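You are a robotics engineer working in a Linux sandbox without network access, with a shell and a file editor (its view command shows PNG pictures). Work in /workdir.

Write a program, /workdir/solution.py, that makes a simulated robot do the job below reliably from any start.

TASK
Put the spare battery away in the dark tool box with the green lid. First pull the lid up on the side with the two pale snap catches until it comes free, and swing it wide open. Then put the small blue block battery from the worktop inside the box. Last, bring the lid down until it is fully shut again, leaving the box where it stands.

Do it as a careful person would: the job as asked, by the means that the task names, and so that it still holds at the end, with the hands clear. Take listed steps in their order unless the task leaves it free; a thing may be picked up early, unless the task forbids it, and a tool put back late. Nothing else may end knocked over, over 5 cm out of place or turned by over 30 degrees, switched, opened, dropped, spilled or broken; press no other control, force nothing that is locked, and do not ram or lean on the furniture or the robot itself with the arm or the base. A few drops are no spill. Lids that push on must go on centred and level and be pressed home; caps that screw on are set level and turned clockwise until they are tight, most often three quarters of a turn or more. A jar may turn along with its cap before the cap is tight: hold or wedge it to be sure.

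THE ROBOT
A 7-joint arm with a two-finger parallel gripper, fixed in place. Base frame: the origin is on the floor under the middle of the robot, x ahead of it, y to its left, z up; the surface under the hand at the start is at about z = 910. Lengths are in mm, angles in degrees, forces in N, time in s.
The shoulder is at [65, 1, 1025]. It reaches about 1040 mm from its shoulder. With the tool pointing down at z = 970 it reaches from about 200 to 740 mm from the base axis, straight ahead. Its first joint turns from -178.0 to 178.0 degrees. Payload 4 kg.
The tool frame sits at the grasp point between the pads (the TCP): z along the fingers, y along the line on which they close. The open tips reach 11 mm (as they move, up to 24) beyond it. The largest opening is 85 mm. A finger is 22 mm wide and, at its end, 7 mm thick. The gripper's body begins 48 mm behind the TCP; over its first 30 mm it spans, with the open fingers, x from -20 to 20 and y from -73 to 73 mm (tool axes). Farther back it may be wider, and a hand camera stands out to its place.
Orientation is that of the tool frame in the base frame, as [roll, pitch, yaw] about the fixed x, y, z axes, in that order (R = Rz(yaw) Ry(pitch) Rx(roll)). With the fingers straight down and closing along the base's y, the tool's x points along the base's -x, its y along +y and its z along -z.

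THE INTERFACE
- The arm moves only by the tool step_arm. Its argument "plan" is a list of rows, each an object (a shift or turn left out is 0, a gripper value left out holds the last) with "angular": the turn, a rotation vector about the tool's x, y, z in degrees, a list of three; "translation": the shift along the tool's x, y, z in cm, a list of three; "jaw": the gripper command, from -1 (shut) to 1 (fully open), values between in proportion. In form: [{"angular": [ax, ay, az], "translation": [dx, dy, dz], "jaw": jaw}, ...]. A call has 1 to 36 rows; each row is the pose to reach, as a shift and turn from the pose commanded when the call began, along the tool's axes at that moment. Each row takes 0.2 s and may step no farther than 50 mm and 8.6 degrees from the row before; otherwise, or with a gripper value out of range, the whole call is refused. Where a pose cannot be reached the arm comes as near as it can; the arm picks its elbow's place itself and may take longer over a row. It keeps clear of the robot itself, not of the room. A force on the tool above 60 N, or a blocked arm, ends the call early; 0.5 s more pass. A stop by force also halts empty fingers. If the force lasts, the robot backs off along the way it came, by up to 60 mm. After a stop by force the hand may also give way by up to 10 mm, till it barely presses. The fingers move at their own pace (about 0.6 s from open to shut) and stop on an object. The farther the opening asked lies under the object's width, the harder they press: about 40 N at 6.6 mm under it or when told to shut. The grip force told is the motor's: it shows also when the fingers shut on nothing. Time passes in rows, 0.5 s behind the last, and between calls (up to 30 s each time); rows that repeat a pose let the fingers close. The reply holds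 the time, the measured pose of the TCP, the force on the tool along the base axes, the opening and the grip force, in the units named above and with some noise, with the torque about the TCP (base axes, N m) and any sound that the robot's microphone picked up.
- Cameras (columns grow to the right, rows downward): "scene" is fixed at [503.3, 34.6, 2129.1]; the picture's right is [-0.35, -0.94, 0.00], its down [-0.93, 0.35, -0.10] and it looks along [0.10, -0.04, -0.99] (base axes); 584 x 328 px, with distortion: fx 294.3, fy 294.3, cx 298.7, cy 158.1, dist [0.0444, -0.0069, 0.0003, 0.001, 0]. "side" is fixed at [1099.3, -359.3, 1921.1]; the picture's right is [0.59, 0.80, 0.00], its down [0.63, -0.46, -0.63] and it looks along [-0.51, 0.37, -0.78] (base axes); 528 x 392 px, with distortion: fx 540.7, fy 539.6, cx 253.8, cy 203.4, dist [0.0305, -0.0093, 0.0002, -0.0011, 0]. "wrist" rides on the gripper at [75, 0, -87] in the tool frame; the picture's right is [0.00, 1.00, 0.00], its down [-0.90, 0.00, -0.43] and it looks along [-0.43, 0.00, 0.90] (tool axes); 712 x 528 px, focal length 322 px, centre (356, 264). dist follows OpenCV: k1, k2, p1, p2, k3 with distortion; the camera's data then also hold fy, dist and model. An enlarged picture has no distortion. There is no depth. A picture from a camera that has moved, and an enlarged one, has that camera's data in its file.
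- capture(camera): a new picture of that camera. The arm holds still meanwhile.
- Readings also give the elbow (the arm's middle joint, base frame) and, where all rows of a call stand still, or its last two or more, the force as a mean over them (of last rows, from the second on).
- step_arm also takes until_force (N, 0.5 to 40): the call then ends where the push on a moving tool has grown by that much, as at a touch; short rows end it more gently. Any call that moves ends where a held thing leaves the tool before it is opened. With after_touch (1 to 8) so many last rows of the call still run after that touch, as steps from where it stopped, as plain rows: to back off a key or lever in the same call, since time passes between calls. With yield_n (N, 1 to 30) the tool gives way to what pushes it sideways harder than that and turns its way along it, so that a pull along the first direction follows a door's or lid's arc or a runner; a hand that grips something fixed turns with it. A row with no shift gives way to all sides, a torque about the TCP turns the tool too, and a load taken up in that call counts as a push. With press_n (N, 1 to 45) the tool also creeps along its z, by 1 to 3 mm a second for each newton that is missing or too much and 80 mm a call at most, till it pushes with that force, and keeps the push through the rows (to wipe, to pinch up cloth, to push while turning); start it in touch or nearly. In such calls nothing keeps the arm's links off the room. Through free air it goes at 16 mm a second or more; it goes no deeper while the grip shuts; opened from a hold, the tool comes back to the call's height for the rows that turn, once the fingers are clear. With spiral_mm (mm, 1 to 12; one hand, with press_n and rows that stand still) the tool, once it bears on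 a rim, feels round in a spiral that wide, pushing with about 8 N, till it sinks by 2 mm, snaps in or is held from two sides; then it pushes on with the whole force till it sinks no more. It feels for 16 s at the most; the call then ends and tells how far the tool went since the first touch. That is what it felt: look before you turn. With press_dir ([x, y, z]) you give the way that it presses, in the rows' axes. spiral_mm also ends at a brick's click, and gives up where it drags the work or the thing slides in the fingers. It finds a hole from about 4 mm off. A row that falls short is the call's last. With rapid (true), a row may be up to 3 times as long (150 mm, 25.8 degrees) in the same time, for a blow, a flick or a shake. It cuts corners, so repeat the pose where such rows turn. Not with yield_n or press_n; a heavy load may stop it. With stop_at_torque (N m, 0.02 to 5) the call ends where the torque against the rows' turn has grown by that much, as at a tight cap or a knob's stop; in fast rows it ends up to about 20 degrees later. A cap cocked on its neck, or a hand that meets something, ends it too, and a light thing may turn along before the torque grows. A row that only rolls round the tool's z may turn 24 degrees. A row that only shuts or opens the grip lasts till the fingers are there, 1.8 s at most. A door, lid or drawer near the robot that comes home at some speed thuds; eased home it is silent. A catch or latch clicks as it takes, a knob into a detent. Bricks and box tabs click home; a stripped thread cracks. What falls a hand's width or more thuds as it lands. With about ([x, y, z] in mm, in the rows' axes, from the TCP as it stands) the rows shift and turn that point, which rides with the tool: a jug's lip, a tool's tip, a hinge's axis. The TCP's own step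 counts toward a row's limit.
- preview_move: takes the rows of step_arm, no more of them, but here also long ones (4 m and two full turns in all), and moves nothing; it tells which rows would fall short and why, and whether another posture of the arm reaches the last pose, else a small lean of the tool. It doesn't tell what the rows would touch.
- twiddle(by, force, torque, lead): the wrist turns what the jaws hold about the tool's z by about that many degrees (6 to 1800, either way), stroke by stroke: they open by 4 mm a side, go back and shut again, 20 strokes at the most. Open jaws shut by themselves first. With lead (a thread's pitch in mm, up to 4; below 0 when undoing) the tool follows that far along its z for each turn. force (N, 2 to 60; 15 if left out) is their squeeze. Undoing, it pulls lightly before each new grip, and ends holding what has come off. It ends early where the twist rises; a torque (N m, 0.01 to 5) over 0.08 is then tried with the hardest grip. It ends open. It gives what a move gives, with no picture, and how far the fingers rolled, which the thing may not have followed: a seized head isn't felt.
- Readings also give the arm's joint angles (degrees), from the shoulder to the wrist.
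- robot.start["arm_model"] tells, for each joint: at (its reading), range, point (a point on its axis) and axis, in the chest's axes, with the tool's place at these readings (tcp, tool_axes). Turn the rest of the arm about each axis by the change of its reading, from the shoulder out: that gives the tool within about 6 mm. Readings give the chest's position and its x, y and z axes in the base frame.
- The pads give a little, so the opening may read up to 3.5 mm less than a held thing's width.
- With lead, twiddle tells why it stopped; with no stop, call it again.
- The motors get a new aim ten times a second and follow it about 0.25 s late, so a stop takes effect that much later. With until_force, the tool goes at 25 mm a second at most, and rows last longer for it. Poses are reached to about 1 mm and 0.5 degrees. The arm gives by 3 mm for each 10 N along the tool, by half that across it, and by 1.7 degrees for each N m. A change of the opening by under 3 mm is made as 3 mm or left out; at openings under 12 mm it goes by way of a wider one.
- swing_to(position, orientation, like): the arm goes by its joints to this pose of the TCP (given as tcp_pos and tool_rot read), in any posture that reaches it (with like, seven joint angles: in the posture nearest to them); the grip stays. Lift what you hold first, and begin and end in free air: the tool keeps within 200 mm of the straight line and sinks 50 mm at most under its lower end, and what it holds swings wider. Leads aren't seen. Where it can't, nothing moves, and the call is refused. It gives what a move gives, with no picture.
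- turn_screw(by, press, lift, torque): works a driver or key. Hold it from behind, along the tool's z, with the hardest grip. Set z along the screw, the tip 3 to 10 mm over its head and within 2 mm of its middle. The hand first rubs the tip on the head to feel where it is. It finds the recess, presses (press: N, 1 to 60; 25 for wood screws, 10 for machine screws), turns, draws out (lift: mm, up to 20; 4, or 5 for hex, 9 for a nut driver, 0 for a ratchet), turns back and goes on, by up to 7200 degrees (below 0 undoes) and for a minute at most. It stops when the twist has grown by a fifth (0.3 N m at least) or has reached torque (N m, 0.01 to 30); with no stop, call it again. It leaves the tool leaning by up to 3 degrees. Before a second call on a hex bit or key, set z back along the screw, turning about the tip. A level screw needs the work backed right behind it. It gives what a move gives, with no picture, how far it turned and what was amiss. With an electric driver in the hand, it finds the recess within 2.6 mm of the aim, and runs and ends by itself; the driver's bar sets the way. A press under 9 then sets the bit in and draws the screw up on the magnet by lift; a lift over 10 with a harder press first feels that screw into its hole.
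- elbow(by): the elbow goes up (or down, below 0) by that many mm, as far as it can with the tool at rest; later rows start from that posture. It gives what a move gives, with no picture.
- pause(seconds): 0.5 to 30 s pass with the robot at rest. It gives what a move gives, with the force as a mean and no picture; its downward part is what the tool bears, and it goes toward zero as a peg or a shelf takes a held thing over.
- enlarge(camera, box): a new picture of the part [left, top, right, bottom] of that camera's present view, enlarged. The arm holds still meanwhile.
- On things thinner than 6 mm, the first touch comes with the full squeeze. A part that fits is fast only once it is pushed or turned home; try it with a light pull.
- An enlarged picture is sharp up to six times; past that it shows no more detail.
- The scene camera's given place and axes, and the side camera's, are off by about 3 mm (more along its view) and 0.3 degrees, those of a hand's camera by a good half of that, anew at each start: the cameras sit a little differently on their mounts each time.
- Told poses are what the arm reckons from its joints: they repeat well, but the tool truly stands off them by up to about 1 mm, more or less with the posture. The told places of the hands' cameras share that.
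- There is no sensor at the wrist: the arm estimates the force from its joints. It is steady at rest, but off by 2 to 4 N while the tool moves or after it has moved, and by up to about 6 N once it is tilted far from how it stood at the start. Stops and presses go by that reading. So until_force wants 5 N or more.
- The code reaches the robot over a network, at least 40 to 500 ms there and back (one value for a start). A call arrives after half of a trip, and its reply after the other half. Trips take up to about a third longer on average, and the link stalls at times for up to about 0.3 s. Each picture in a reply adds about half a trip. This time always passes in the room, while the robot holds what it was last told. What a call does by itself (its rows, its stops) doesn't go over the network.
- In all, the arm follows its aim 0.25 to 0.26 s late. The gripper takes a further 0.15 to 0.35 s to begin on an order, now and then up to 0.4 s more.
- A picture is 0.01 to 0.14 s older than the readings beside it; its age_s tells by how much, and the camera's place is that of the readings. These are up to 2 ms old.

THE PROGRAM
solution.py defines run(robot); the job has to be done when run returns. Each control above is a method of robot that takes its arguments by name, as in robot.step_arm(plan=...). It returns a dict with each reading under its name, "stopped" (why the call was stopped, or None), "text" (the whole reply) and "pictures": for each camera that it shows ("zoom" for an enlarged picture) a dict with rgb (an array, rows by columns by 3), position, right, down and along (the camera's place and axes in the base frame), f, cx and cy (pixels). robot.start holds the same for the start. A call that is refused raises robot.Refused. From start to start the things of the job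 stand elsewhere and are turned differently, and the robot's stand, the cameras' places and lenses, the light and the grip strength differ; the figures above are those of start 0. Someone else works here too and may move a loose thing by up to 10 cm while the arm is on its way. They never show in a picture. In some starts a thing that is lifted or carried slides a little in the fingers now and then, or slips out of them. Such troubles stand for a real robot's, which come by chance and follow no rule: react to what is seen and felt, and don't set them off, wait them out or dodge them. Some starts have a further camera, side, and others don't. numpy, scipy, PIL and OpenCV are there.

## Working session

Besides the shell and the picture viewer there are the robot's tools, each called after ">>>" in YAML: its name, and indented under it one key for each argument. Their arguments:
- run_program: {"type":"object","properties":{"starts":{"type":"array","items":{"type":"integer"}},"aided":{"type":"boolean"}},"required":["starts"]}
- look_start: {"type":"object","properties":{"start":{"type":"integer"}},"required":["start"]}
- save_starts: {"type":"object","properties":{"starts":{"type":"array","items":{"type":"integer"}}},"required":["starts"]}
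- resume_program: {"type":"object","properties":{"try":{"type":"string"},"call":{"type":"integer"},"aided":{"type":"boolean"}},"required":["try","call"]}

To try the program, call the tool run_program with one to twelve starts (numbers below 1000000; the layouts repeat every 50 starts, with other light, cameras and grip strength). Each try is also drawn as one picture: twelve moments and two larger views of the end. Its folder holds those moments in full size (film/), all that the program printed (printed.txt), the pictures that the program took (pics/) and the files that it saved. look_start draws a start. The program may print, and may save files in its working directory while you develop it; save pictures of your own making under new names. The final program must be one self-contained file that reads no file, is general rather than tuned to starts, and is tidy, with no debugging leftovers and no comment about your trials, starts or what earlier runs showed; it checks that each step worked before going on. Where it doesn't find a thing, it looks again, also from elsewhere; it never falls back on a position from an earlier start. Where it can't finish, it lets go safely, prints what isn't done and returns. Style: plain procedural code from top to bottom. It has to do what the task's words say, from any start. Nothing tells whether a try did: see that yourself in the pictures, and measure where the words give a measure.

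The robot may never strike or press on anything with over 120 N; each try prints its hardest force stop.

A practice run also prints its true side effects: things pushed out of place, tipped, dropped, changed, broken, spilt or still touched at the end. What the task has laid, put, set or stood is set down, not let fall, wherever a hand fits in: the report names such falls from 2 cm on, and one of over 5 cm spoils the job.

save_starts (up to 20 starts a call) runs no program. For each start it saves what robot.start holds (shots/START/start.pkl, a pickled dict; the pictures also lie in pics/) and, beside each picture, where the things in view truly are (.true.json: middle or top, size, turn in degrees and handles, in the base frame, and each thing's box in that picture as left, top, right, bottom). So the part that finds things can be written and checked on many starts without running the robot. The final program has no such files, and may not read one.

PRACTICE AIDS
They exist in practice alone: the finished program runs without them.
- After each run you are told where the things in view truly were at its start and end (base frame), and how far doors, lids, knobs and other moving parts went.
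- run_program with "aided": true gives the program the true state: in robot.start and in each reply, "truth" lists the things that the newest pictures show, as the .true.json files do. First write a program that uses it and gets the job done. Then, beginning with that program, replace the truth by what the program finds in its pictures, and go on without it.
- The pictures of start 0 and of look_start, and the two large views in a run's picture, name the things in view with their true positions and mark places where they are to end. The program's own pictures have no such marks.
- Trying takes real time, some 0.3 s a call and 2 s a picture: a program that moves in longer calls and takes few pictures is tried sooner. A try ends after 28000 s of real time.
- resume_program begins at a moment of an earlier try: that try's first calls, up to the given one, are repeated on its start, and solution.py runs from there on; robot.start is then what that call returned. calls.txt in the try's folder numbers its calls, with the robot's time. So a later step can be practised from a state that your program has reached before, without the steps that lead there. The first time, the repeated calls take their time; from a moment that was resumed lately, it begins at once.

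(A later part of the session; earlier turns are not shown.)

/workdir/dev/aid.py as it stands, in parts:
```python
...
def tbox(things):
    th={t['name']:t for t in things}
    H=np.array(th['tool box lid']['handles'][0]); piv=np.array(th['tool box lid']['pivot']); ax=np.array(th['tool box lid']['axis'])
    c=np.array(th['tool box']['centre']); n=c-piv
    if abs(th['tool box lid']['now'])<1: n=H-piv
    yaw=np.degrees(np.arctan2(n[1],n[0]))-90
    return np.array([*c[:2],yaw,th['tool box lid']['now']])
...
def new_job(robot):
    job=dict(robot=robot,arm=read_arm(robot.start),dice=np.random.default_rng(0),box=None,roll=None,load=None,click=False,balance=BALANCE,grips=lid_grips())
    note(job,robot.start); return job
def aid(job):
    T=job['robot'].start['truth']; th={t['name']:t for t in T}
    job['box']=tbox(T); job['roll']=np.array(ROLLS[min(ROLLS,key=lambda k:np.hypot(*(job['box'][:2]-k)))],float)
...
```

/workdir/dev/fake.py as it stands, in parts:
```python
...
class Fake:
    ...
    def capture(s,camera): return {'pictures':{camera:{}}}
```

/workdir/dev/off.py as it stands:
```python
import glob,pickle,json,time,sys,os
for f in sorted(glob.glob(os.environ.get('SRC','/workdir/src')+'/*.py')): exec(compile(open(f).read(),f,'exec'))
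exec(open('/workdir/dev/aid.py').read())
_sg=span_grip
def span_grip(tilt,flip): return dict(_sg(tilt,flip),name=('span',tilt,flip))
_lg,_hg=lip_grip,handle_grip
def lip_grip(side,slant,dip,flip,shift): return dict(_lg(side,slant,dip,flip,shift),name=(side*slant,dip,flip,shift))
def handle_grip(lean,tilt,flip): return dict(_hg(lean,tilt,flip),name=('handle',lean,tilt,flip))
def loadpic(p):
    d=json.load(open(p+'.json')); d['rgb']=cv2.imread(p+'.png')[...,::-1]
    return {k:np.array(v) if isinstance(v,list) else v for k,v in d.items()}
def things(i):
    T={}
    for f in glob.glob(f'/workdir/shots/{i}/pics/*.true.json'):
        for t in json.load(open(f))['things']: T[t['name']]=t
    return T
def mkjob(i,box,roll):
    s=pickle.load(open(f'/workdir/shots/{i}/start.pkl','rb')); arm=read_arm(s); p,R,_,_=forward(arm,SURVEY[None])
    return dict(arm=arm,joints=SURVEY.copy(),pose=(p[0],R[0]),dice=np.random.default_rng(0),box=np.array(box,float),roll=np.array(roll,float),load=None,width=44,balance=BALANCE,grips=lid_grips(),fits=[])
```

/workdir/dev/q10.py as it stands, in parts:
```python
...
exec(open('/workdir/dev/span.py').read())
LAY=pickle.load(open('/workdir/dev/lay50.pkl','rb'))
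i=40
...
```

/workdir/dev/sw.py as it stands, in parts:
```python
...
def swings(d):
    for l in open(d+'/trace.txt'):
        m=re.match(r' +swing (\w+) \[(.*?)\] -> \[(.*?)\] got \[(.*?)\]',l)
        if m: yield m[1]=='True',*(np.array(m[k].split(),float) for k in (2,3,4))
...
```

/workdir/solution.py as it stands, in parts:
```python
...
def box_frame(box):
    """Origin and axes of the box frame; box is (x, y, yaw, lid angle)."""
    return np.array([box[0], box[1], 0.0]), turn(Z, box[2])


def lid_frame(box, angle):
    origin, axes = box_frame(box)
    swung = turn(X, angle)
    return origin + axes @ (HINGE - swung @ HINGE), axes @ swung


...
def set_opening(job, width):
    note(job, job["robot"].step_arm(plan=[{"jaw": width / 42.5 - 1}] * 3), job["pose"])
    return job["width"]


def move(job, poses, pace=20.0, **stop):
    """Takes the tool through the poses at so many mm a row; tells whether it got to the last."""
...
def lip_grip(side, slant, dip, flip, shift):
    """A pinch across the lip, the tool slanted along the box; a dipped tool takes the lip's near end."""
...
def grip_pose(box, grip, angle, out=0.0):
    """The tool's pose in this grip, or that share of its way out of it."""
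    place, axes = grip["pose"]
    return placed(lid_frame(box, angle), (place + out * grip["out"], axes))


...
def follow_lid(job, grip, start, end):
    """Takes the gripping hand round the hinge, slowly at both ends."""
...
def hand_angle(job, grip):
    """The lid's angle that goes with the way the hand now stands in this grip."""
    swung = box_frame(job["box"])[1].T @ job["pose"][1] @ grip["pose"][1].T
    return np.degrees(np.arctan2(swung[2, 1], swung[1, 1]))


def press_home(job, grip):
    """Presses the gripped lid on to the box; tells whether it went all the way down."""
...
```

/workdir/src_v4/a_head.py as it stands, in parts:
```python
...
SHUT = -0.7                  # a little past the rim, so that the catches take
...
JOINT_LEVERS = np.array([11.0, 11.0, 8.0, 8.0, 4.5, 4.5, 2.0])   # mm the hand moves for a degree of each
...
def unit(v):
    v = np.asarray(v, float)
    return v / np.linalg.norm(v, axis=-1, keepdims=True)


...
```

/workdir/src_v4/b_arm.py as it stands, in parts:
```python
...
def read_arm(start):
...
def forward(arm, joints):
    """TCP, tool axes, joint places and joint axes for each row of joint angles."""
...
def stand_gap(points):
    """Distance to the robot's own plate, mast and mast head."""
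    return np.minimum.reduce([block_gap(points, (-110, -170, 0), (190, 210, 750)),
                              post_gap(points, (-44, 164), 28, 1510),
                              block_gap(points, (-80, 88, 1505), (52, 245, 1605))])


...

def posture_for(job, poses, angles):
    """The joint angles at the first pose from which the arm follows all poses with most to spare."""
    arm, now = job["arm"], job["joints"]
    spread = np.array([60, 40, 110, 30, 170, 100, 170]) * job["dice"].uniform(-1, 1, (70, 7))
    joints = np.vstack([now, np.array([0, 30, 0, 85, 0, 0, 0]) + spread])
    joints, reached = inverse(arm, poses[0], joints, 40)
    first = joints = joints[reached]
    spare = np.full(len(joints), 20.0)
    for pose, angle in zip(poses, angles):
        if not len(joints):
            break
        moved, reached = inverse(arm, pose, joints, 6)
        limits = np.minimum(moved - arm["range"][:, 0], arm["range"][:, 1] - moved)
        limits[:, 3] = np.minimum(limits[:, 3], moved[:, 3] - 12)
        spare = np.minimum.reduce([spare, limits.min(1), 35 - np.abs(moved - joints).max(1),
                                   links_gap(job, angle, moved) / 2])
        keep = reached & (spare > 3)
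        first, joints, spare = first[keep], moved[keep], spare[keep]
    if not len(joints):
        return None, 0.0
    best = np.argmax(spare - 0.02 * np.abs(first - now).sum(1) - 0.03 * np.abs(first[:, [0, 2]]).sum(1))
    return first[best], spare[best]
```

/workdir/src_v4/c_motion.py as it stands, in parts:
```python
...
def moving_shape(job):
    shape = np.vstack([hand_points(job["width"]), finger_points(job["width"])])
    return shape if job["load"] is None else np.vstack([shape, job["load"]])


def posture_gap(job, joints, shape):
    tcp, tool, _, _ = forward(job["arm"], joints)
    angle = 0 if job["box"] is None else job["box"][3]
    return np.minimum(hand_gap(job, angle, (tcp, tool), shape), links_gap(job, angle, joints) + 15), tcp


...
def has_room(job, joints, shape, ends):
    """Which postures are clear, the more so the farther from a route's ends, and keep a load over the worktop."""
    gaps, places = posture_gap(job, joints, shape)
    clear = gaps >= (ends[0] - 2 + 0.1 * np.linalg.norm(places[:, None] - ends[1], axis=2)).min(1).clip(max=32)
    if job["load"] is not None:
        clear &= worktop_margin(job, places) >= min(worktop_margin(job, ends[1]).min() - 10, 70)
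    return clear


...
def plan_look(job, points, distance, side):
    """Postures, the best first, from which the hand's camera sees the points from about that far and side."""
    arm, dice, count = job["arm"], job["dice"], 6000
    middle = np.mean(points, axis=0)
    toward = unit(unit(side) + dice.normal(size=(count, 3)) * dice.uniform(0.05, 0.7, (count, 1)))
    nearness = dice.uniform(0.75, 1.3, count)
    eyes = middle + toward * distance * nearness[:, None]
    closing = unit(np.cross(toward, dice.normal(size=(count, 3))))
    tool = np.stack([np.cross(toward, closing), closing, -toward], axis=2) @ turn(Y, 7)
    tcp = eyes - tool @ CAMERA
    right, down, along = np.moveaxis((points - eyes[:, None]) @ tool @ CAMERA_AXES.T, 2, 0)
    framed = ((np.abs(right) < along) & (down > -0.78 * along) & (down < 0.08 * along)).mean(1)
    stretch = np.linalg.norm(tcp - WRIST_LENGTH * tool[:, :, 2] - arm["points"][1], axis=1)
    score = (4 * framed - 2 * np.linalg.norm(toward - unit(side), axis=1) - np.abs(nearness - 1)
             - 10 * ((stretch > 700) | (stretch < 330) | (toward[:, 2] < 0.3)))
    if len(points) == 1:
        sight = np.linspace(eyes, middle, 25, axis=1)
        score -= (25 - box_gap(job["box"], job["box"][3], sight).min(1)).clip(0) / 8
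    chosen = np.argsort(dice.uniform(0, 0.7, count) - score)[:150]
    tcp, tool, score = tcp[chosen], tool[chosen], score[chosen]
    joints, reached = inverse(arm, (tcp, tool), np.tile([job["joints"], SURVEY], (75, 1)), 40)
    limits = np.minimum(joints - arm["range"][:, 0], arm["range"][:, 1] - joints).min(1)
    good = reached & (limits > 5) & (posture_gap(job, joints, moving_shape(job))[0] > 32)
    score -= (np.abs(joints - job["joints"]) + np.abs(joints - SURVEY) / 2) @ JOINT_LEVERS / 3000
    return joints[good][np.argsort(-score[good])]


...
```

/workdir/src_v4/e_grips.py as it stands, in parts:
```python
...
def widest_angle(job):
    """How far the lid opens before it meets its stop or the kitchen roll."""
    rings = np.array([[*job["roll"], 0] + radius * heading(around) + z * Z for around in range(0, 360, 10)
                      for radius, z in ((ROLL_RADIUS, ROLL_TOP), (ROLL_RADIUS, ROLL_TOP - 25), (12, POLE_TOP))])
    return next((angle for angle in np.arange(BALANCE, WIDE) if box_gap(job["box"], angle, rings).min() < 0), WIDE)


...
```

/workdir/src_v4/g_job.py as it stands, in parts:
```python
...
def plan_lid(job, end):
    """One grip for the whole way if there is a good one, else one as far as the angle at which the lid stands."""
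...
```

```bash
cd /workdir && cat > dev/sw3.py <<'E'
exec(open('/workdir/dev/off.py').read())
rows=[];ref=[]
for d in sorted(glob.glob('/workdir/runs/052_*')):
    arm,LOG=pickle.load(open(d+'/out.pkl','rb'))
    for e in LOG:
        Q=np.array([e['a'],e['q'],e['got'] if e['got'] is not None else e['q']])
        p,R,pl,ax=forward(arm,Q)
        sh,el,wr=pl[:,1],pl[:,3],pl[:,5]
        out=unit(wr-sh); side=unit(np.cross(Z,out)); up=np.cross(out,side)
        sw=np.degrees(np.arctan2(((el-sh)*side).sum(1),((el-sh)*up).sum(1)))
        lim=np.minimum(Q[1]-arm['range'][:,0],arm['range'][:,1]-Q[1])
        e.update(dz=el[1,2]-sh[1,2],sw=sw[1],dsw=sw[2]-sw[1],miss=np.linalg.norm(el[2]-el[1]),jm=np.abs(Q[2]-Q[1]).max(),lim=lim.min(),lj=lim.argmin(),el=el[1],wr=wr[1],tcp=p[1],stand=stand_gap(np.vstack([np.linspace(pl[1,1],pl[1,3],7)[2:],np.linspace(pl[1,3],pl[1,5],8),np.linspace(pl[1,5],p[1],6)])).min())
        (rows if e['got'] is not None else ref).append(e)
if __name__=='__main__':
  print(len(rows),len(ref)); 
  import collections; print(collections.Counter(e['text'][:90] for e in ref))
  for lo in range(-300,450,40):
    r=[e for e in rows if lo<=e['dz']<lo+40]
    if r: print(lo,len(r),'miss q50/90/max',np.quantile([e['miss'] for e in r],[.5,.9,1]).round(),'jm',np.quantile([e['jm'] for e in r],[.5,.9,1]).round(),'flips',sum(e['jm']>45 for e in r),'refused',sum(lo<=e['dz']<lo+40 for e in ref))
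  print('big with high elbow')
  for e in rows:
    if e['jm']>15 and e['dz']>40: print(e['q'].round(),(e['got']-e['q']).round(),'dz %.0f sw %.0f lim %.0f j%d stand %.0f dt %.1f'%(e['dz'],e['sw'],e['lim'],e['lj']+1,e['stand'],e['dt']),e['stopped'] or '')
E
python3 dev/sw3.py | head -120
```

```text
1351 49
Counter({'it found no way there; nothing moved': 49})
20 1 miss q50/90/max [406. 406. 406.] jm [90. 90. 90.] flips 1 refused 0
100 1 miss q50/90/max [216. 216. 216.] jm [44. 44. 44.] flips 0 refused 0
140 2 miss q50/90/max [ 97. 171. 190.] jm [16. 28. 31.] flips 0 refused 0
180 4 miss q50/90/max [ 89. 248. 293.] jm [16. 52. 64.] flips 1 refused 0
220 5 miss q50/90/max [ 5. 12. 16.] jm [2. 2. 3.] flips 0 refused 1
260 24 miss q50/90/max [  4. 101. 220.] jm [ 2. 29. 81.] flips 2 refused 3
300 62 miss q50/90/max [  5.  39. 158.] jm [ 2.  7. 49.] flips 1 refused 0
340 218 miss q50/90/max [ 3. 11. 51.] jm [ 2.  6. 26.] flips 0 refused 13
380 847 miss q50/90/max [ 2.  6. 21.] jm [ 2.  5. 23.] flips 0 refused 29
420 187 miss q50/90/max [ 2.  4. 65.] jm [ 4. 11. 25.] flips 0 refused 2
big with high elbow
[ 37. -67.   7. 125. -24.  60. 140.] [-28.   5.  12.   0. -19.  20.  31.] dz 162 sw -167 lim 20 j4 stand 123 dt 3.5 
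[ -5. -63.   0.  86.  28.  45. 169.] [ 47.  14. -37.  -1.  64.  49. -29.] dz 191 sw 178 lim 6 j7 stand 111 dt 5.7 
[  4. -50.  24.  55.  23.  73.  80.] [-34.  23.  50.   1. -81.  13.  39.] dz 271 sw -143 lim 44 j6 stand 150 dt 6.5 
[-11.  -0. 109.  32. -56. 113. 171.] [-18.   1. -17.  -0.  -1.   0.  -0.] dz 421 sw 4 lim 4 j6 stand 119 dt 2.3 
[-39.  -3.  85.  57. -48. 113. 121.] [14. -9. -7. -0. 16. -8. -9.] dz 421 sw -6 lim 4 j6 stand 105 dt 1.8 
[ 12.  -0.  -4.  44.  -9.  79. -38.] [15. -0. 15.  0. -0.  0.  0.] dz 421 sw 0 lim 38 j6 stand 96 dt 1.9 
[ 20.  -1.  23.  45.  -6. 113.  66.] [-19.   0. -18.  -0.  -1.  -0.   1.] dz 421 sw -1 lim 4 j6 stand 107 dt 2.9 
[ 10.  30. -76.  31. -50.  -2. -30.] [ -0.   0.  -1.  -0. -20.   0.  20.] dz 369 sw -58 lim 29 j4 stand 206 dt 3.4 
[ 26. -85.   5. 123.  48.  73. -11.] [-55.  27.  43.   1. -72. -20.  90.] dz 40 sw -174 lim 22 j4 stand 204 dt 6.7 
[ 33. -47.  26.  63.  59.  81. -33.] [-14.   5.  12.   0. -22. -11.  10.] dz 290 sw -134 lim 36 j6 stand 197 dt 2.5 
[ 41. -45.   4.  74.  16.  64. -77.] [-22.   2.  10.   0. -32.   0.  22.] dz 298 sw -173 lim 53 j6 stand 144 dt 2.5 
[  31.   32.   48.   55. -105.    1.   54.] [ -1.  -0.  -2.  -0.  26.  -1. -25.] dz 353 sw 31 lim 53 j4 stand 188 dt 3.4 
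[  8. -47.   4.  52.  23.  62.  41.] [-34.   9.  38.   1. -74.   9.  35.] dz 285 sw -175 lim 50 j4 stand 156 dt 4.0 
[ 50.  -1.  35. 105. 134.  69.  52.] [-25.   1. -25.  -1.  -0.   0.  -1.] dz 421 sw -0 lim 40 j4 stand 111 dt 3.1 
[ 30.  33. -74.  35.  36.   1.  54.] [ -0.  -0.   1.   0. -26.  -1.  25.] dz 356 sw -56 lim 33 j4 stand 189 dt 2.7 
[ 11.  31. -24.  27. -32.  79. -11.] [  6.  -1.  21.   0. -16.   3.   3.] dz 360 sw -20 lim 25 j4 stand 207 dt 3.0 
[ 24. -40.  32.  90. -57.  69. -38.] [-34.  12.   1.   0. -24.  27.  10.] dz 324 sw -87 lim 48 j6 stand 177 dt 2.8 
[   2.  -40.   53.   90. -117.   76.  -47.] [-22.  17.   8.  -0. -20.  22. -17.] dz 326 sw -73 lim 41 j6 stand 147 dt 5.0 
[ 42.  15.   5.  28. -60.  -1.  17.] [ -0.   0.  -1.  -1. -23.  -0.  23.] dz 407 sw 1 lim 26 j4 stand 119 dt 4.5 
[ 51. -38.  66.  97. -66.  54.  77.] [-11.  14.   9.   0. -16.  19.   6.] dz 333 sw -62 lim 48 j4 stand 214 dt 3.1 
[  6. -40.  43.  83. -80.  45.  -6.] [-18.  11.   7.  -0. -18.  20.   0.] dz 324 sw -85 lim 62 j4 stand 152 dt 2.6 
[ 58.  20.  82.  34.   8.   0. -82.] [  0.   0.   1.   0. -16.  -0.  16.] dz 394 sw 50 lim 32 j4 stand 129 dt 2.3 
[  6. -76.  22. 122.  14.  66.  29.] [-28.  15.  18.   1. -29.   0.  44.] dz 103 sw -143 lim 23 j4 stand 158 dt 3.8 
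[ 28. -43.  54.  42. -53.  70. -43.] [ -8.  15.  44.   0. -49.  21.   4.] dz 313 sw -107 lim 40 j4 stand 187 dt 4.8 
[22. -0. 65. 26.  0. 94. 23.] [19.  0. 21. -0. -2.  0.  1.] dz 421 sw 2 lim 23 j6 stand 113 dt 2.1 
[ 45. -39.  54.  48.   5. 106.  13.] [-11.  12.  28.   0. -29.   4.  18.] dz 331 sw -100 lim 11 j6 stand 206 dt 2.4 
[  3. -59.  18.  86.  24. 104.  91.] [-22.   8.  15.   1. -17.  -7.  26.] dz 218 sw -146 lim 13 j6 stand 148 dt 5.5 
```

```bash
cd /workdir && cat > dev/sw4.py <<'E'
__name__='x'
exec(open('/workdir/dev/sw3.py').read())
sys.path.insert(0,'/workdir/dev'); from sw import swings
for d in glob.glob('/workdir/runs/044_*'):
    arm=read_arm(pickle.load(open(f"/workdir/shots/{int(d.split('start')[1])%50}/start.pkl",'rb')))
    for ok,a,b,g in swings(d):
        Q=np.array([a,b,g]); p,R,pl,ax=forward(arm,Q); sh,el,wr=pl[:,1],pl[:,3],pl[:,5]
        out=unit(wr-sh); side=unit(np.cross(Z,out)); up=np.cross(out,side)
        sw=np.degrees(np.arctan2(((el-sh)*side).sum(1),((el-sh)*up).sum(1)))
        rows.append(dict(q=b,a=a,got=g,sw=sw[1],dsw=sw[2]-sw[1],miss=np.linalg.norm(el[2]-el[1]),el=el[1],wr=wr[1],tcp=p[1]))
import matplotlib; matplotlib.use('Agg'); import matplotlib.pyplot as plt
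fig,A=plt.subplots(2,3,figsize=(15,9))
m=np.array([e['miss'] for e in rows]); o=np.argsort(m); rows=[rows[i] for i in o]; m=m[o]
E=np.array([e['el'] for e in rows]); Wr=np.array([e['wr'] for e in rows]); Q=np.array([e['q'] for e in rows]); sw=np.array([e['sw'] for e in rows])
kw=dict(c=m.clip(0,60),cmap='jet',s=12)
A[0,0].scatter(E[:,0],E[:,2],**kw); A[0,0].set_title('elbow x,z')
A[0,1].scatter(E[:,0],E[:,1],**kw); A[0,1].set_title('elbow x,y')
A[0,2].scatter(sw,m,**kw); A[0,2].set_title('swivel, miss'); A[0,2].set_ylim(0,150)
A[1,0].scatter(Wr[:,0],Wr[:,1],**kw); A[1,0].set_title('wrist x,y; refused x')
A[1,0].scatter(*np.array([e['wr'][:2] for e in ref]).T,marker='x',c='k')
A[1,1].scatter(Q[:,1],Q[:,3],**kw); A[1,1].set_title('J2,J4')
A[1,1].scatter(*np.array([e['q'][[1,3]] for e in ref]).T,marker='x',c='k')
A[1,2].scatter(Q[:,5],Q[:,6],**kw); A[1,2].set_title('J6,J7')
A[1,2].scatter(*np.array([e['q'][[5,6]] for e in ref]).T,marker='x',c='k')
plt.tight_layout(); plt.savefig('/workdir/dev/a.png',dpi=80)
E
python3 dev/sw4.py
```

```text
Traceback (most recent call last):
  File "/workdir/dev/sw4.py", line 11, in <module>
    import matplotlib; matplotlib.use('Agg'); import matplotlib.pyplot as plt
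    ^^^^^^^^^^^^^^^^^
ModuleNotFoundError: No module named 'matplotlib'
```

```bash
cd /workdir && python3 - <<'E'
s=open('dev/sw4.py').read()
s=s[:s.index('import matplotlib')]+'''
m=np.array([e['miss'] for e in rows]); o=np.argsort(m); rows=[rows[i] for i in o]; m=m[o]
E=np.array([e['el'] for e in rows]); Wr=np.array([e['wr'] for e in rows]); Q=np.array([e['q'] for e in rows]); sw=np.array([e['sw'] for e in rows])
col=cv2.applyColorMap((m.clip(0,60)*255/60).astype(np.uint8)[:,None],cv2.COLORMAP_JET)[:,0]
def panel(P,title,X=None):
    im=np.full((400,440,3),255,np.uint8); lo,hi=P.min(0),P.max(0)
    f=lambda p:(int(20+400*(p[0]-lo[0])/(hi[0]-lo[0])),int(380-350*(p[1]-lo[1])/(hi[1]-lo[1])))
    for p,c in zip(P,col): cv2.circle(im,f(p),3,c.tolist(),-1)
    for p in (X if X is not None else []): cv2.drawMarker(im,f(p),(0,0,0),1,8,2)
    cv2.putText(im,'%s x %.0f..%.0f y %.0f..%.0f'%(title,lo[0],hi[0],lo[1],hi[1]),(5,15),0,.45,(0,0,0)); return im
RQ=np.array([e['q'] for e in ref])
ps=[panel(E[:,[0,2]],'elbow x,z'),panel(E[:,:2],'elbow x,y'),panel(np.c_[sw,m.clip(0,150)],'swivel,miss'),
panel(Wr[:,:2],'wrist x,y',[e['wr'][:2] for e in ref]),panel(Q[:,[1,3]],'J2,J4',RQ[:,[1,3]]),panel(Q[:,[5,6]],'J6,J7',RQ[:,[5,6]])]
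cv2.imwrite('/workdir/dev/a.png',np.vstack([np.hstack(ps[:3]),np.hstack(ps[3:])]))
'''
open('dev/sw4.py','w').write(s)
E
python3 dev/sw4.py
```

```text
(no output)
```

View /workdir/dev/a.png

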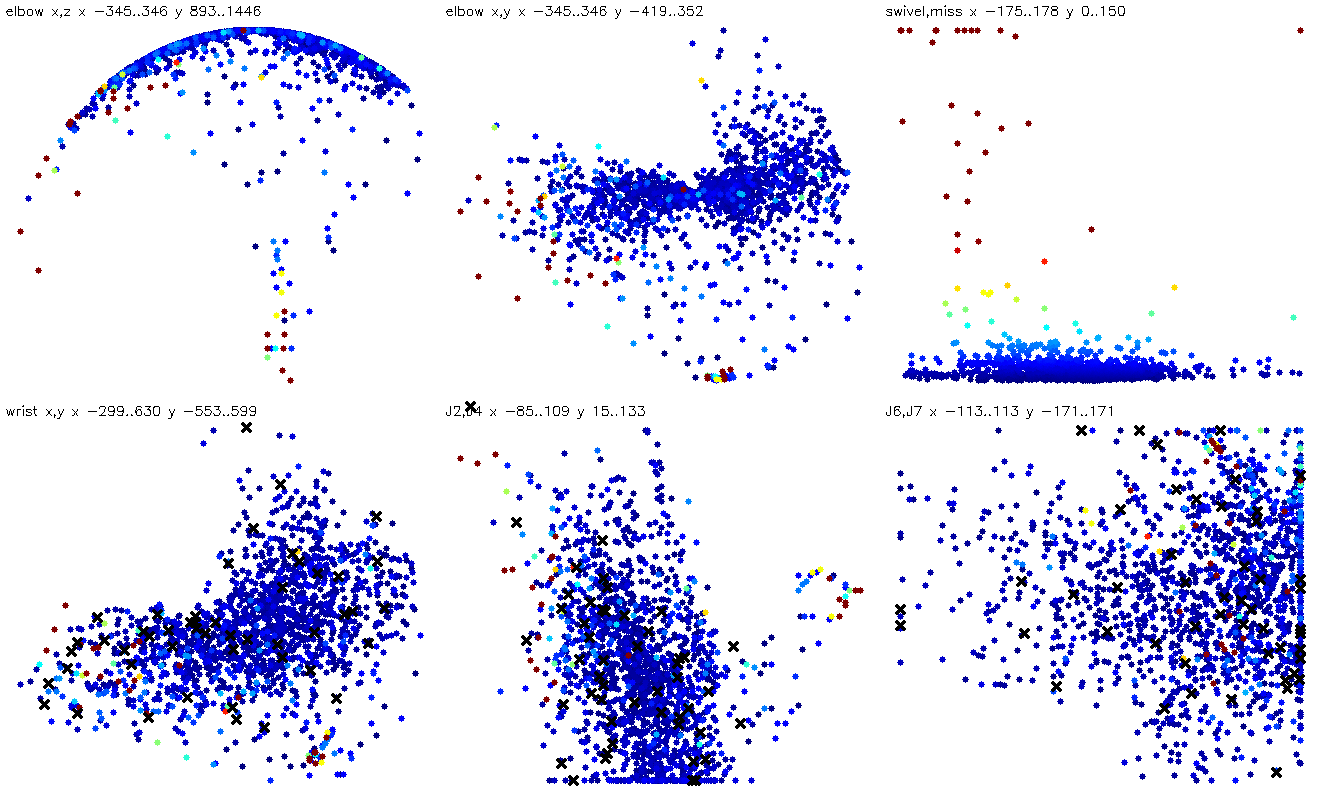

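```bash
cd /workdir && cat > dev/sw5.py <<'E'
exec(open('/workdir/dev/sw4.py').read().split('col=cv2')[0])
sh=np.array([55.7,3.2,1025])
print('elbow x bins (z>1075): n, q50,q90,max miss')
for lo in range(-420,400,40):
    k=(E[:,0]-sh[0]>=lo)&(E[:,0]-sh[0]<lo+40)&(E[:,2]>1075)
    if k.any(): print(lo,k.sum(),np.quantile(m[k],[.5,.9,1]).round(),(m[k]>30).sum())
print('outliers x>-200')
for e in rows:
    if e['miss']>22 and e['el'][0]-sh[0]>-230 and e['el'][2]>1040: print(e['a'].round(),e['q'].round(),(e['got']-e['q']).round(),(e['el']-sh).round(),'sw %.0f miss %.0f'%(e['sw'],e['miss']))
print('refused')
for e in ref[:25]: print(e['a'].round(),(e['q']-e['a']).round(),e['tcp'].round(),'stand %.0f'%e['stand'],np.linalg.norm(forward(arm,e['a'][None])[0][0]-e['tcp']).round(),(e['tcp']-forward(arm,e['a'][None])[0][0])[2].round())
E
python3 dev/sw5.py
```

```text
elbow x bins (z>1075): n, q50,q90,max miss
-420 2 [110. 195. 216.] 1
-380 3 [145. 263. 293.] 3
-340 12 [ 10. 189. 220.] 4
-300 16 [  4.  64. 147.] 2
-260 44 [  5.  33. 158.] 5
-220 53 [  4.  11. 111.] 1
-180 73 [  3.  13. 110.] 2
-140 99 [ 3. 11. 51.] 2
-100 129 [ 2.  7. 16.] 0
-60 147 [ 2.  6. 21.] 0
-20 191 [ 2.  6. 65.] 2
20 192 [ 2.  7. 15.] 0
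60 200 [ 2.  7. 18.] 0
100 148 [ 2.  7. 16.] 0
140 112 [ 3.  7. 17.] 0
180 82 [ 2.  7. 28.] 0
220 60 [ 3.  7. 15.] 0
260 8 [ 5.  9. 12.] 0
outliers x>-200
[ -2. -21.  54.  61. -61. 114.  89.] [-33. -28.  81.  81. -56. 113. 117.] [ 1. -3. -3.  0.  3. -4. -2.] [-161.   92.  375.] sw -46 miss 23
[-17.  24.   5.  18.  -9.  93.   3.] [ 11.  31. -24.  27. -32.  79. -11.] [  6.  -1.  21.   0. -16.   3.   3.] [219.  31. 360.] sw -20 miss 24
[-106.   56. -108.   53.   20.   90.   70.] [-114.   54. -112.   54.   15.   97.   46.] [-2. -3.  7.  0. -6. -1.  4.] [-146. -305.  252.] sw -95 miss 25
[ -5.  16.  86.  50.  -3. 113. 121.] [ -1.  25. 108.  80.   7. 113. 153.] [ 2. -4. -4.  0.  3.  1. -6.] [189. -20. 378.] sw 47 miss 28
[ 26. -25. 105.  48. -84.  80. 164.] [  47.  -30.  103.   54. -100.   91.  171.] [ 3.  4. 12. -0. -9.  6. -2.] [-126. -163.  367.] sw -47 miss 31
[  2. -32.  65.  56. -41.  83.  35.] [-15. -34.  58.  72. -54.  76.  60.] [-5.  4.  4.  0. -8.  5.  3.] [-224.   48.  350.] sw -72 miss 34
[-83.  81. -87.  82. 112. -29.  68.] [-82.  86. -99.  85.  97.  -8.  92.] [-1. -5.  8.  0. -7. -7.  1.] [  50. -420.   35.] sw -96 miss 37
[ 67.  16. 130.  65. 103.  40.  12.] [ 91.  34. 115.  71. 113.  33.  52.] [ 3. -5. -7.  0.  5.  7.  4.] [ 17. 237. 346.] sw 68 miss 40
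[ 51. -36.  70.  59. -57.  51.  79.] [  45.  -30.   78.   87. -107.   27.   67.] [-3.  7.  7.  0. -3.  9. -5.] [-130. -154.  369.] sw -48 miss 51
[-36.   4.  78.  76. -43. 112. 115.] [-39.  -3.  85.  57. -48. 113. 121.] [14. -9. -7. -0. 16. -8. -9.] [-15.  -1. 420.] sw -6 miss 65
[ 42. -18.  72.  56.   8. 113.  43.] [ 45. -39.  54.  48.   5. 106.  13.] [-11.  12.  28.   0. -29.   4.  18.] [-175. -192.  331.] sw -100 miss 97
[ 52. -28.  73. 104. -65.  27.  67.] [ 51. -38.  66.  97. -66.  54.  77.] [-11.  14.   9.   0. -16.  19.   6.] [-149. -210.  333.] sw -62 miss 110
[ 29. -30.   6.  69.  16.  61. -51.] [ 41. -45.   4.  74.  16.  64. -77.] [-22.   2.  10.   0. -32.   0.  22.] [-215. -204.  297.] sw -173 miss 111
refused
[-13. -45.   9.  92.  -1.  48. 166.] [  4. -12.  14.  10.  -9. -26.   5.] [ 156. -220. 1574.] stand 122 165.0 70.0
[  83.   47.    9.   23.   66.   95. -134.] [  2.   4.  33.  11.  28.   4. -30.] [ 408.  418. 1510.] stand 95 229.0 186.0
[  9.  18. -28.  17. -53. 113.  46.] [-18.   3.   8.  20. -26. -42. -38.] [ 540.  299. 1636.] stand 206 300.0 107.0
[ 11.  12. -23.  18. -46.  94.  39.] [  1.  16.  -2.  -3. -15. -46. -17.] [ 515.  392. 1758.] stand 201 264.0 148.0
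[ 53.   4.  22.  23. -32.  67. 137.] [ -8.  -4. -28.  18. -33.   1.  34.] [  84.  452. 1693.] stand 65 274.0 -33.0
[ 48.  15. -25.  38. -39.  36. 142.] [  2.  16.  -4.  -7. -30.  -4.  15.] [ 243.  699. 1658.] stand 162 93.0 -18.0
[-11.  12. -30.  44.  37.  71.  95.] [-10.   1.   4.  27.  50. -30. -45.] [ 705. -192. 1472.] stand 170 167.0 -0.0
[-34.  12. -38.  50.  -5.  67. 105.] [ 12.  24. -24.  -5. -45. -13.  -2.] [ 622.  307. 1540.] stand 238 309.0 115.0
[  11.    4. -158.   19. -146.  113.  -30.] [ 18. -15. -13.   8. -19.  -8. -44.] [ 109. -114. 1798.] stand 156 178.0 97.0
[ -44.    5.   -0.   21.   17. -113.  -10.] [ 20.   6. -18.  24.  -9.  -0.   6.] [ 129.   -9. 1783.] stand 160 194.0 46.0
[ -44.    5.   -0.   21.   17. -113.  -10.] [ -7.  24.  41.   0. -20.  -0. -10.] [ 278.  -90. 1714.] stand 235 348.0 -22.0
[ -7.   0. 104.  30. -14. 113.  80.] [ -9.  29.  -8. -15.  41.  -0.  47.] [ 106. -319. 1570.] stand 228 141.0 98.0
[ 13. -11.  45.  36. -17. 104.  -0.] [ 11. -25.  15. -16.   2.   9. -28.] [  65. -275. 1572.] stand 176 307.0 49.0
[-14. -48.  22.  82.  57.   8.  36.] [-17.  20. -18.   5.  -6.   2. -19.] [ 314. -247. 1689.] stand 66 310.0 -81.0
[  6. -11.  15.  54.  56.  54.   7.] [ -0.   6.  11.  16.  23. -42.  86.] [ 542. -264. 1680.] stand 115 155.0 -10.0
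[-15. -11.  -8.  67.  71. -44. -31.] [ -8.  -4.  17. -12. -61.   2.   3.] [ 138.  -47. 1979.] stand 78 405.0 192.0
[ -2.   0. -42.  43. -37. 113. -19.] [-16.  20. -30.   6. -23. -20.  -4.] [ 196.  363. 1551.] stand 186 130.0 121.0
[ -17.   19.   40.   52.  -52.   33. -106.] [ -1.   5.  -5.   4. -60.   3.   4.] [ 729. -338. 1558.] stand 217 119.0 34.0
[ 21.  -4.   1.  37.  -0.  85. -30.] [  7.  17.  -6.   1. -64.   0.  26.] [ 291.  459. 1555.] stand 127 359.0 -5.0
[ 44.  33.  83.  54. 136. 112.  31.] [ 17.  14. -13.   6.  -7.   1. -15.] [ 381.  262. 1603.] stand 149 209.0 -107.0
[-12.   7.  51.  38. -84. -46.  12.] [-14.  14.  24.  16.  38.   1.  11.] [ 119. -458. 1843.] stand 214 60.0 -24.0
[-30.  10.  14.  34. 131.  86.  -3.] [ -2.  -3.  29.  31.  22. -32. -18.] [ 134. -432. 1829.] stand 147 199.0 -3.0
[-28.   5.  14.  37.  96.  94.  -6.] [ 26.  17.   6.  19.  18. -12.  43.] [ 434. -354. 1650.] stand 204 413.0 -38.0
[ 3. -9. -7. 14. 72. 88. -2.] [-14.  -5.  16.  10.  -2. -20.  -8.] [  44. -306. 1831.] stand 82 150.0 69.0
[ -9. -20.  30.  95.  34. 111. -77.] [ -1.  -2. -26. -20.  10.  -1.  10.] [ 145. -238. 1372.] stand 89 191.0 163.0
```

```bash
cd /workdir && python3 - <<'E'
p='src/b_arm.py'; s=open(p).read()
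s=s.replace('''def posture_for(job, poses, angles):''','''def elbow_spare(job, joints):
    """How far the elbow is from being so low or so far back that a swing would end in another posture."""
    elbows = forward(job["arm"], joints)[2][:, 3] - job["arm"]["points"][1]
    return np.minimum(elbows[:, 2] - 50, elbows[:, 0] + 130)


def posture_for(job, poses, angles):''')
s=s.replace('''    first = joints = joints[reached]
''','''    first = joints = joints[reached & (elbow_spare(job, joints) > 0)]
''')
open(p,'w').write(s)
p='src/c_motion.py'; s=open(p).read()
s=s.replace('''    gaps, places = posture_gap(job, joints, shape)
    clear = gaps >= (ends[0] - 2 + 0.1 * np.linalg.norm(places[:, None] - ends[1], axis=2)).min(1).clip(max=32)
''','''    gaps, places = posture_gap(job, joints, shape)
    clear = gaps >= (ends[0] - 2 + 0.1 * np.linalg.norm(places[:, None] - ends[1], axis=2)).min(1).clip(max=32)
    gone = np.abs(joints - job["joints"]) @ JOINT_LEVERS
    clear &= elbow_spare(job, joints) >= np.minimum(elbow_spare(job, job["joints"][None]) - 10 + gone / 8, 0)
''')
s=s.replace('''    good = reached & (limits > 5) & (posture_gap(job, joints, moving_shape(job))[0] > 32)
''','''    good = reached & (limits > 5) & (elbow_spare(job, joints) > 0)
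    good &= posture_gap(job, joints, moving_shape(job))[0] > 32
''')
open(p,'w').write(s)
E
cat > dev/q11.py <<'E'
exec(open('/workdir/dev/off.py').read())
LAY=pickle.load(open('/workdir/dev/lay50.pkl','rb'))
for i in range(int(sys.argv[1]),50,2):
    b,r,_,_=LAY[i]; job=mkjob(i,b,r); end=widest_angle(job)-2; out=[]
    for a,e in ((0,end),(end+2,SHUT)):
        job['box'][3]=a
        while job['box'][3]!=e:
            p=plan_lid(job,e)
            if not p: out.append('NONE'); break
            out.append(str(p[0]['name']).replace(' ','').replace(',-35.0','')+'>%d'%p[2]); job['box'][3]=p[2]
    print(i,*out,flush=True)
E
(python3 dev/q11.py 0 > /tmp/a.txt & python3 dev/q11.py 1 > /tmp/b.txt; wait); cat /tmp/a.txt /tmp/b.txt | sort -n > /tmp/new.txt; (SRC=/workdir/src_v4 python3 dev/q11.py 0 > /tmp/a.txt & SRC=/workdir/src_v4 python3 dev/q11.py 1 > /tmp/b.txt; wait); cat /tmp/a.txt /tmp/b.txt | sort -n > /tmp/old.txt; diff /tmp/old.txt /tmp/new.txt | grep '^[<>]' | sort -k2,2n -s; grep -n -B3 -A3 ' 6[89]\.[0-9] s' runs/044_start95/calls.txt | head -20
```

```text
< 3 (45,0,1,-6)>103 (50,0,1,-6)>0
> 3 (50,0,1,-6)>103 (50,0,1,-6)>0
< 10 (25,0,-1,14)>69 (-64,0,-1,14)>103 (-72,-15,-1)>69 (25,0,-1,14)>0
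> 10 (15,0,-1,-26)>69 (-64,0,-1,14)>103 (-72,-15,-1)>69 (25,0,-1,14)>0
< 24 (-40,0,1,-6)>103 (-40,0,1,-6)>0
> 24 (-40,0,-1,-6)>103 (-40,0,1,-6)>0
< 40 ('span',4,1)>69 (60,0,1,14)>103 (60,0,1,14)>69 ('span',4,1)>0
> 40 ('span',4,1)>69 (60,0,1,14)>103 (60,0,1,-6)>69 ('handle',-40,0,1)>0
< 41 (-40,0,1,-6)>103 (-40,0,1,-6)>0
> 41 (-40,0,-1,-6)>103 (-40,0,1,-6)>0
< 42 (-40,0,1,-6)>103 (-40,0,1,-6)>0
> 42 (-40,0,-1,-6)>103 (-40,0,1,-6)>0
< 44 (-40,0,1,-6)>103 (-40,0,1,-6)>0
> 44 (-40,0,-1,-6)>103 (-40,0,1,-6)>0
< 46 (-40,0,1,-6)>103 (-40,0,1,-6)>0
> 46 (-40,0,-1,-6)>103 (-40,0,1,-6)>0
48-48 65.4 s capture
49-49 66.6 s pause
50-50 66.8 s capture
51:51 68.9 s step_arm
52-52 70.6 s step_arm
53-53 72.4 s step_arm
54-54 74.2 s step_arm
```

```bash
cd /workdir && cat > dev/e8.py <<'E'

def lip_grip2(side, slant, dip, flip, shift, bite):
    global LIP_BITE
    LIP_BITE=bite
    return lip_grip(side,slant,dip,flip,shift)
def st(job,tag):
    r=job['robot'].capture(camera='scene'); th={t['name']:t for t in r['truth']}; rp=job['reply']
    print(tag,'lid',th['tool box lid']['now'],th['tool box']['centre'][:2],th['tool box']['yaw'],'w',rp['width'],rp['gripper_force'],'F',rp['wrist_force'],(rp['stopped'] or '')[:40])
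def run(robot):
    job=new_job(robot); job['fits']=[]
    T=robot.capture(camera='scene')['truth']; job['box']=box=tbox(T); job['roll']=np.array(ROLL); 
    box[:3]=BOX
    grip=lip_grip2(*GRIP); print('expect',round(grip['width'],1))
    set_opening(job,grip['open'])
    move(job,[grip_pose(box,grip,0,1)],5)
    box[:2] -= PAST * lid_frame(box, 0)[1][:2, 1]
    move(job,[grip_pose(box,grip,0)],3,until_force=14); st(job,'at')
    if CAGE is None or FIRST: w=set_opening(job,0); st(job,'shut')
    else: w=grip['width']-1
    if CAGE is not None: set_opening(job,w-CAGE); st(job,'cage')
    for a,b,pace in STEPS:
        ok=move(job,[grip_pose(box,grip,x) for x in np.linspace(a,b,int(abs(b-a)/3)+2)[1:]],pace); st(job,'%d'%b)
        if not ok: break
E
cat > dev/x8.sh <<'E'
#!/bin/bash
cd /workdir; (cat src/*.py; tail -n +2 dev/aid.py; echo; echo "ROLL=(730.,-504.); BOX=(606.6,-239.9,197.3); PAST=3; CAGE=None; FIRST=True; STEPS=((0,1,3),(1,2,3),(2,5,4),(5,35,15),(35,70,15),(70,98,15),(98,103,3)); GRIP=(-1,72,42,1,-35,8)"; echo "$1"; cat dev/e8.py) > solution.py
E
bash dev/x8.sh ""
```

```text
(no output)
```

>>> resume_program:
  try: "044_start95"
  call: 50
  aided: true

```text
start 95: the program ran to its end; ended at 78 s after 13 calls; force stops 0; side effects: none; picture: runs/053_start95/film.png
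truly, at the start (base frame, mm): tool box lid middle [606.0, -242.0, 1077.0], turned to -0.0 degrees (shut 0.0, open 105.0); new battery middle [566.0, -41.0, 918.0], turned -25.0 degrees; tool box middle [606.0, -241.0, 971.0], turned 17.0 degrees; roasting trivet middle [745.0, 150.0, 922.0], turned -90.0 degrees; wire trivet middle [720.0, 400.0, 921.0], turned -90.0 degrees
truly, at the end (base frame, mm): tool box lid middle [612.0, -235.0, 1077.0], turned to -0.0 degrees (shut 0.0, open 105.0); new battery middle [566.0, -41.0, 918.0], turned -25.0 degrees; tool box middle [612.0, -234.0, 971.0], turned 19.0 degrees; kitchen roll middle [730.0, -510.0, 1042.0], turned -90.0 degrees; kitchen roll holder middle [730.0, -510.0, 1075.0], turned -90.0 degrees
truly, parts that move: tool box lid turns from 0 (shut) to 105 (open) degrees: -0 at the start, -0 to 0.5 on the way, -0 at the end; microwave door turns from 0 (shut) to 95 (open) degrees: 0 at the start, 0 to 0 on the way, 0 at the end; microwave time dial turns from 0 (shut) to 300 (open) degrees: 0 at the start, 0 to 0 on the way, 0 at the end; microwave stop button slides from 0 (shut) to 2 (open) mm: -0 at the start, -0 to -0 on the way, -0 at the end; microwave start button slides from 0 (shut) to 2 (open) mm: -0 at the start, -0 to -0 on the way, -0 at the end
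expect 18.0
at lid -0.0 [606.0, -241.0] 17.0 w 38.0 0.1 F [2.2, -6.3, -0.5] 
shut lid -0.0 [607.0, -239.0] 18.0 w 16.0 27.1 F [-1.9, -4.1, 0.1] 
1 lid -0.0 [607.0, -239.0] 18.0 w 15.2 26.9 F [-1.6, -5.5, -2.5] 
2 lid 0.5 [608.0, -237.0] 18.0 w 12.8 26.6 F [-3.3, -4.1, -5.7] 
5 lid -0.0 [612.0, -234.0] 19.0 w 0.0 22.0 F [-1.0, -0.5, 0.1] stopped in row 4: the held thing left th
```

```bash
cd /workdir && bash dev/x8.sh "CAGE=1.0; FIRST=False; GRIP=(-1,72,42,1,-35,11)"
```

```text
(no output)
```

>>> resume_program:
  try: "044_start95"
  call: 50
  aided: true

```text
start 95: the program ran to its end; ended at 91 s after 21 calls; force stops 0; side effects: tool box lid is still touched; picture: runs/054_start95/film.png
truly, at the start (base frame, mm): tool box lid middle [606.0, -242.0, 1077.0], turned to -0.0 degrees (shut 0.0, open 105.0); new battery middle [566.0, -41.0, 918.0], turned -25.0 degrees; tool box middle [606.0, -241.0, 971.0], turned 17.0 degrees; roasting trivet middle [745.0, 150.0, 922.0], turned -90.0 degrees; wire trivet middle [720.0, 400.0, 921.0], turned -90.0 degrees
truly, at the end (base frame, mm): tool box lid middle [558.0, -75.0, 1129.0], turned to 103.0 degrees (shut 0.0, open 105.0); new battery middle [566.0, -41.0, 918.0], turned -25.0 degrees; tool box middle [609.0, -238.0, 971.0], turned 17.0 degrees
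truly, parts that move: tool box lid turns from 0 (shut) to 105 (open) degrees: -0 at the start, -0 to 103.1 on the way, 103 at the end
expect 20.7
at lid -0.0 [606.0, -241.0] 17.0 w 40.8 0.1 F [1.3, -6.3, -0.5] 
cage lid -0.0 [606.0, -239.0] 18.0 w 18.0 13.3 F [-2.6, -2.5, 0.7] stopped in row 3: the held thing left th
1 lid 0.2 [607.0, -239.0] 18.0 w 18.0 12.8 F [-2.8, -3.4, -3.2] 
2 lid 1.3 [607.0, -239.0] 18.0 w 17.6 12.1 F [-4.8, -2.8, -4.8] 
5 lid 4.4 [607.0, -239.0] 18.0 w 17.6 11.9 F [-4.8, -0.5, -5.3] 
35 lid 34.7 [607.0, -239.0] 18.0 w 17.2 9.9 F [-2.9, -5.3, -1.9] 
70 lid 69.9 [607.0, -239.0] 18.0 w 16.8 9.8 F [-5.3, -3.9, 1.1] 
98 lid 98.0 [609.0, -238.0] 17.0 w 16.4 8.9 F [-4.2, -3.5, 1.7] 
103 lid 103.0 [609.0, -238.0] 17.0 w 19.2 0.4 F [-0.3, -0.2, 2.6]
```

```bash
cd /workdir && cat > dev/e9.py <<'E'

def lip_grip2(side, slant, dip, flip, shift, bite):
    global LIP_BITE
    LIP_BITE=bite
    return lip_grip(side,slant,dip,flip,shift)
def tb(job): return tbox(job['robot'].capture(camera='scene')['truth'])
def run(robot):
    job=new_job(robot); job['fits']=[]; job['roll']=np.array(ROLL); first=tb(job)
    for dip,bite,mode,err in TRIALS:
        b0=tb(job); job['box']=box=b0.copy(); box[3]=0
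        box[:2]+=box_frame(box)[1][:2,:2]@err
        grip=lip_grip2(-1,SLANT,dip,FLIP,-35,bite)
        move(job,[grip_pose(box,grip,0,1)],5)
        set_opening(job,grip['open'])
        box[:2] -= 3 * lid_frame(box, 0)[1][:2, 1]
        move(job,[grip_pose(box,grip,0)],3,until_force=14)
        if mode=='full': set_opening(job,0)
        elif mode=='loose': set_opening(job,grip['width']+2)
        else:
            for less in (1,4,7):
                set_opening(job,grip['width']-less)
                if job['reply']['gripper_force']>4: break
        out='dip %d bite %d %s err %s | exp %.1f w %.1f f %.0f'%(dip,bite,mode,err,grip['width'],job['width'],job['reply']['gripper_force'])
        job['click']=False
        ok=follow_lid(job,grip,0,103); t=tb(job)
        out+=' | up %s lid %.0f w %.1f f %.0f'%(ok,t[3],job['width'],job['reply']['gripper_force'])
        a=hand_angle(job,grip)
        if t[3]>0.5 or ok:
            ok=follow_lid(job,grip,a,SHUT); out+=' | down %s w %.1f click %s'%(ok,job['width'],job['click'])
            if not ok: follow_lid(job,grip,hand_angle(job,grip),SHUT)
            if not job['click']: out+=' press %s %s'%(press_home(job,grip),job['click'])
            set_opening(job,grip['open']); move(job,[grip_pose(box,grip,0,1)],4)
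        else:
            set_opening(job,grip['open']); move(job,[grip_pose(box,grip,x,1.5) for x in np.linspace(a,0,10)],10)
        t=tb(job); print(out,'| lid %.1f moved'%t[3],(t-b0)[:3])
        if np.linalg.norm((t-first)[:2])>35: break
E
cat > dev/x9.sh <<'E'
#!/bin/bash
cd /workdir; (cat src/*.py; tail -n +2 dev/aid.py; echo; echo "ROLL=(730.,-504.); SLANT=72; FLIP=1"; echo "$1"; cat dev/e9.py) > solution.py
E
bash dev/x9.sh "TRIALS=[(42,12,'light',(0,0)),(42,12,'light',(3,0)),(42,12,'light',(-3,0)),(42,12,'light',(0,3)),(50,12,'light',(0,0)),(50,12,'light',(3,2)),(35,12,'light',(0,0)),(42,12,'loose',(0,0)),(50,12,'loose',(3,2)),(42,12,'full',(0,0))]"
```

```text
(no output)
```

>>> resume_program:
  try: "044_start95"
  call: 50
  aided: true

```text
start 95: the program ran to its end; ended at 314 s after 141 calls; force stops 0; side effects: none; picture: runs/055_start95/film.png
truly, at the start (base frame, mm): tool box lid middle [606.0, -242.0, 1077.0], turned to -0.0 degrees (shut 0.0, open 105.0); new battery middle [566.0, -41.0, 918.0], turned -25.0 degrees; tool box middle [606.0, -241.0, 971.0], turned 17.0 degrees; roasting trivet middle [745.0, 150.0, 922.0], turned -90.0 degrees; wire trivet middle [720.0, 400.0, 921.0], turned -90.0 degrees
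truly, at the end (base frame, mm): tool box lid middle [633.0, -215.0, 1077.0], turned to -0.0 degrees (shut 0.0, open 105.0); new battery middle [566.0, -41.0, 918.0], turned -25.0 degrees; tool box middle [632.0, -214.0, 971.0], turned 22.0 degrees; kitchen roll middle [730.0, -510.0, 1042.0], turned -90.0 degrees; kitchen roll holder middle [730.0, -510.0, 1075.0], turned -90.0 degrees; microwave start button middle [1079.0, -345.0, 1100.0], slid to -0.0 (shut 0.0, open 2.0); microwave stop button middle [1079.0, -295.0, 1100.0], slid to -0.0 (shut 0.0, open 2.0); microwave time dial middle [1071.0, -320.0, 1163.0], turned to 0.0 degrees (shut 0.0, open 300.0)
truly, parts that move: tool box lid turns from 0 (shut) to 105 (open) degrees: -0 at the start, -0 to 103.8 on the way, -0 at the end; microwave start button slides from 0 (shut) to 2 (open) mm: -0 at the start, -0 to -0 on the way, -0 at the end; microwave stop button slides from 0 (shut) to 2 (open) mm: -0 at the start, -0 to -0 on the way, -0 at the end; microwave time dial turns from 0 (shut) to 300 (open) degrees: 0 at the start, 0 to 0 on the way, 0 at the end
dip 42 bite 12 light err (0, 0) | exp 21.6 w 19.6 f 13 | up False lid 0 w 20.8 f 2 | lid -0.0 moved [0. 1. 0.]
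dip 42 bite 12 light err (3, 0) | exp 21.6 w 16.8 f 17 | up False lid -0 w 24.4 f 0 | lid -0.0 moved [2.  2.  0.3]
dip 42 bite 12 light err (-3, 0) | exp 21.6 w 22.4 f 16 | up False lid 35 w 20.8 f 2 | down True w 19.2 click False press False True | lid -0.0 moved [4.  3.  0.6]
dip 42 bite 12 light err (0, 3) | exp 21.6 w 22.4 f 18 | up False lid 4 w 20.8 f 1 | down True w 20.8 click False press True False | lid -0.0 moved [2.  2.  0.6]
dip 50 bite 12 light err (0, 0) | exp 26.7 w 23.2 f 26 | up False lid -0 w 22.0 f 23 | lid -0.0 moved [1.  1.  0.2]
dip 50 bite 12 light err (3, 2) | exp 26.7 w 24.8 f 14 | up False lid 3 w 23.2 f 1 | down True w 22.8 click False press False False | lid -0.0 moved [3.  2.  0.6]
dip 35 bite 12 light err (0, 0) | exp 18.2 w 17.6 f 14 | up True lid 103 w 15.6 f 15 | down False w 24.4 click True | lid -0.0 moved [3.  4.  0.1]
dip 42 bite 12 loose err (0, 0) | exp 21.6 w 24.0 f 2 | up True lid 104 w 23.6 f 1 | down True w 20.4 click True | lid -0.0 moved [ 2.   3.  -0.1]
dip 50 bite 12 loose err (3, 2) | exp 26.7 w 29.2 f 2 | up True lid 103 w 28.8 f 0 | down True w 29.2 click True | lid -0.0 moved [1.  1.  0.3]
dip 42 bite 12 full err (0, 0) | exp 21.6 w 18.8 f 27 | up False lid -0 w 0.0 f 14 | lid -0.0 moved [8.  8.  1.7]
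```

```bash
cd /workdir && sed -i "s/elif mode=='loose': set_opening(job,grip\['width'\]+2)/elif isinstance(mode,int): set_opening(job,grip['width']+mode)/" dev/e9.py && bash dev/x9.sh "TRIALS=[(42,10,4,(0,3)),(42,10,4,(0,5)),(42,10,4,(0,7)),(42,10,4,(0,9)),(42,10,4,(4,2)),(42,10,4,(7,2)),(42,10,4,(-4,2)),(42,10,4,(-7,2)),(50,10,4,(4,5)),(35,10,4,(4,5)),(35,10,4,(-4,5)),(28,10,4,(0,3)),(35,10,4,(0,-2))]"
```

```text
(no output)
```

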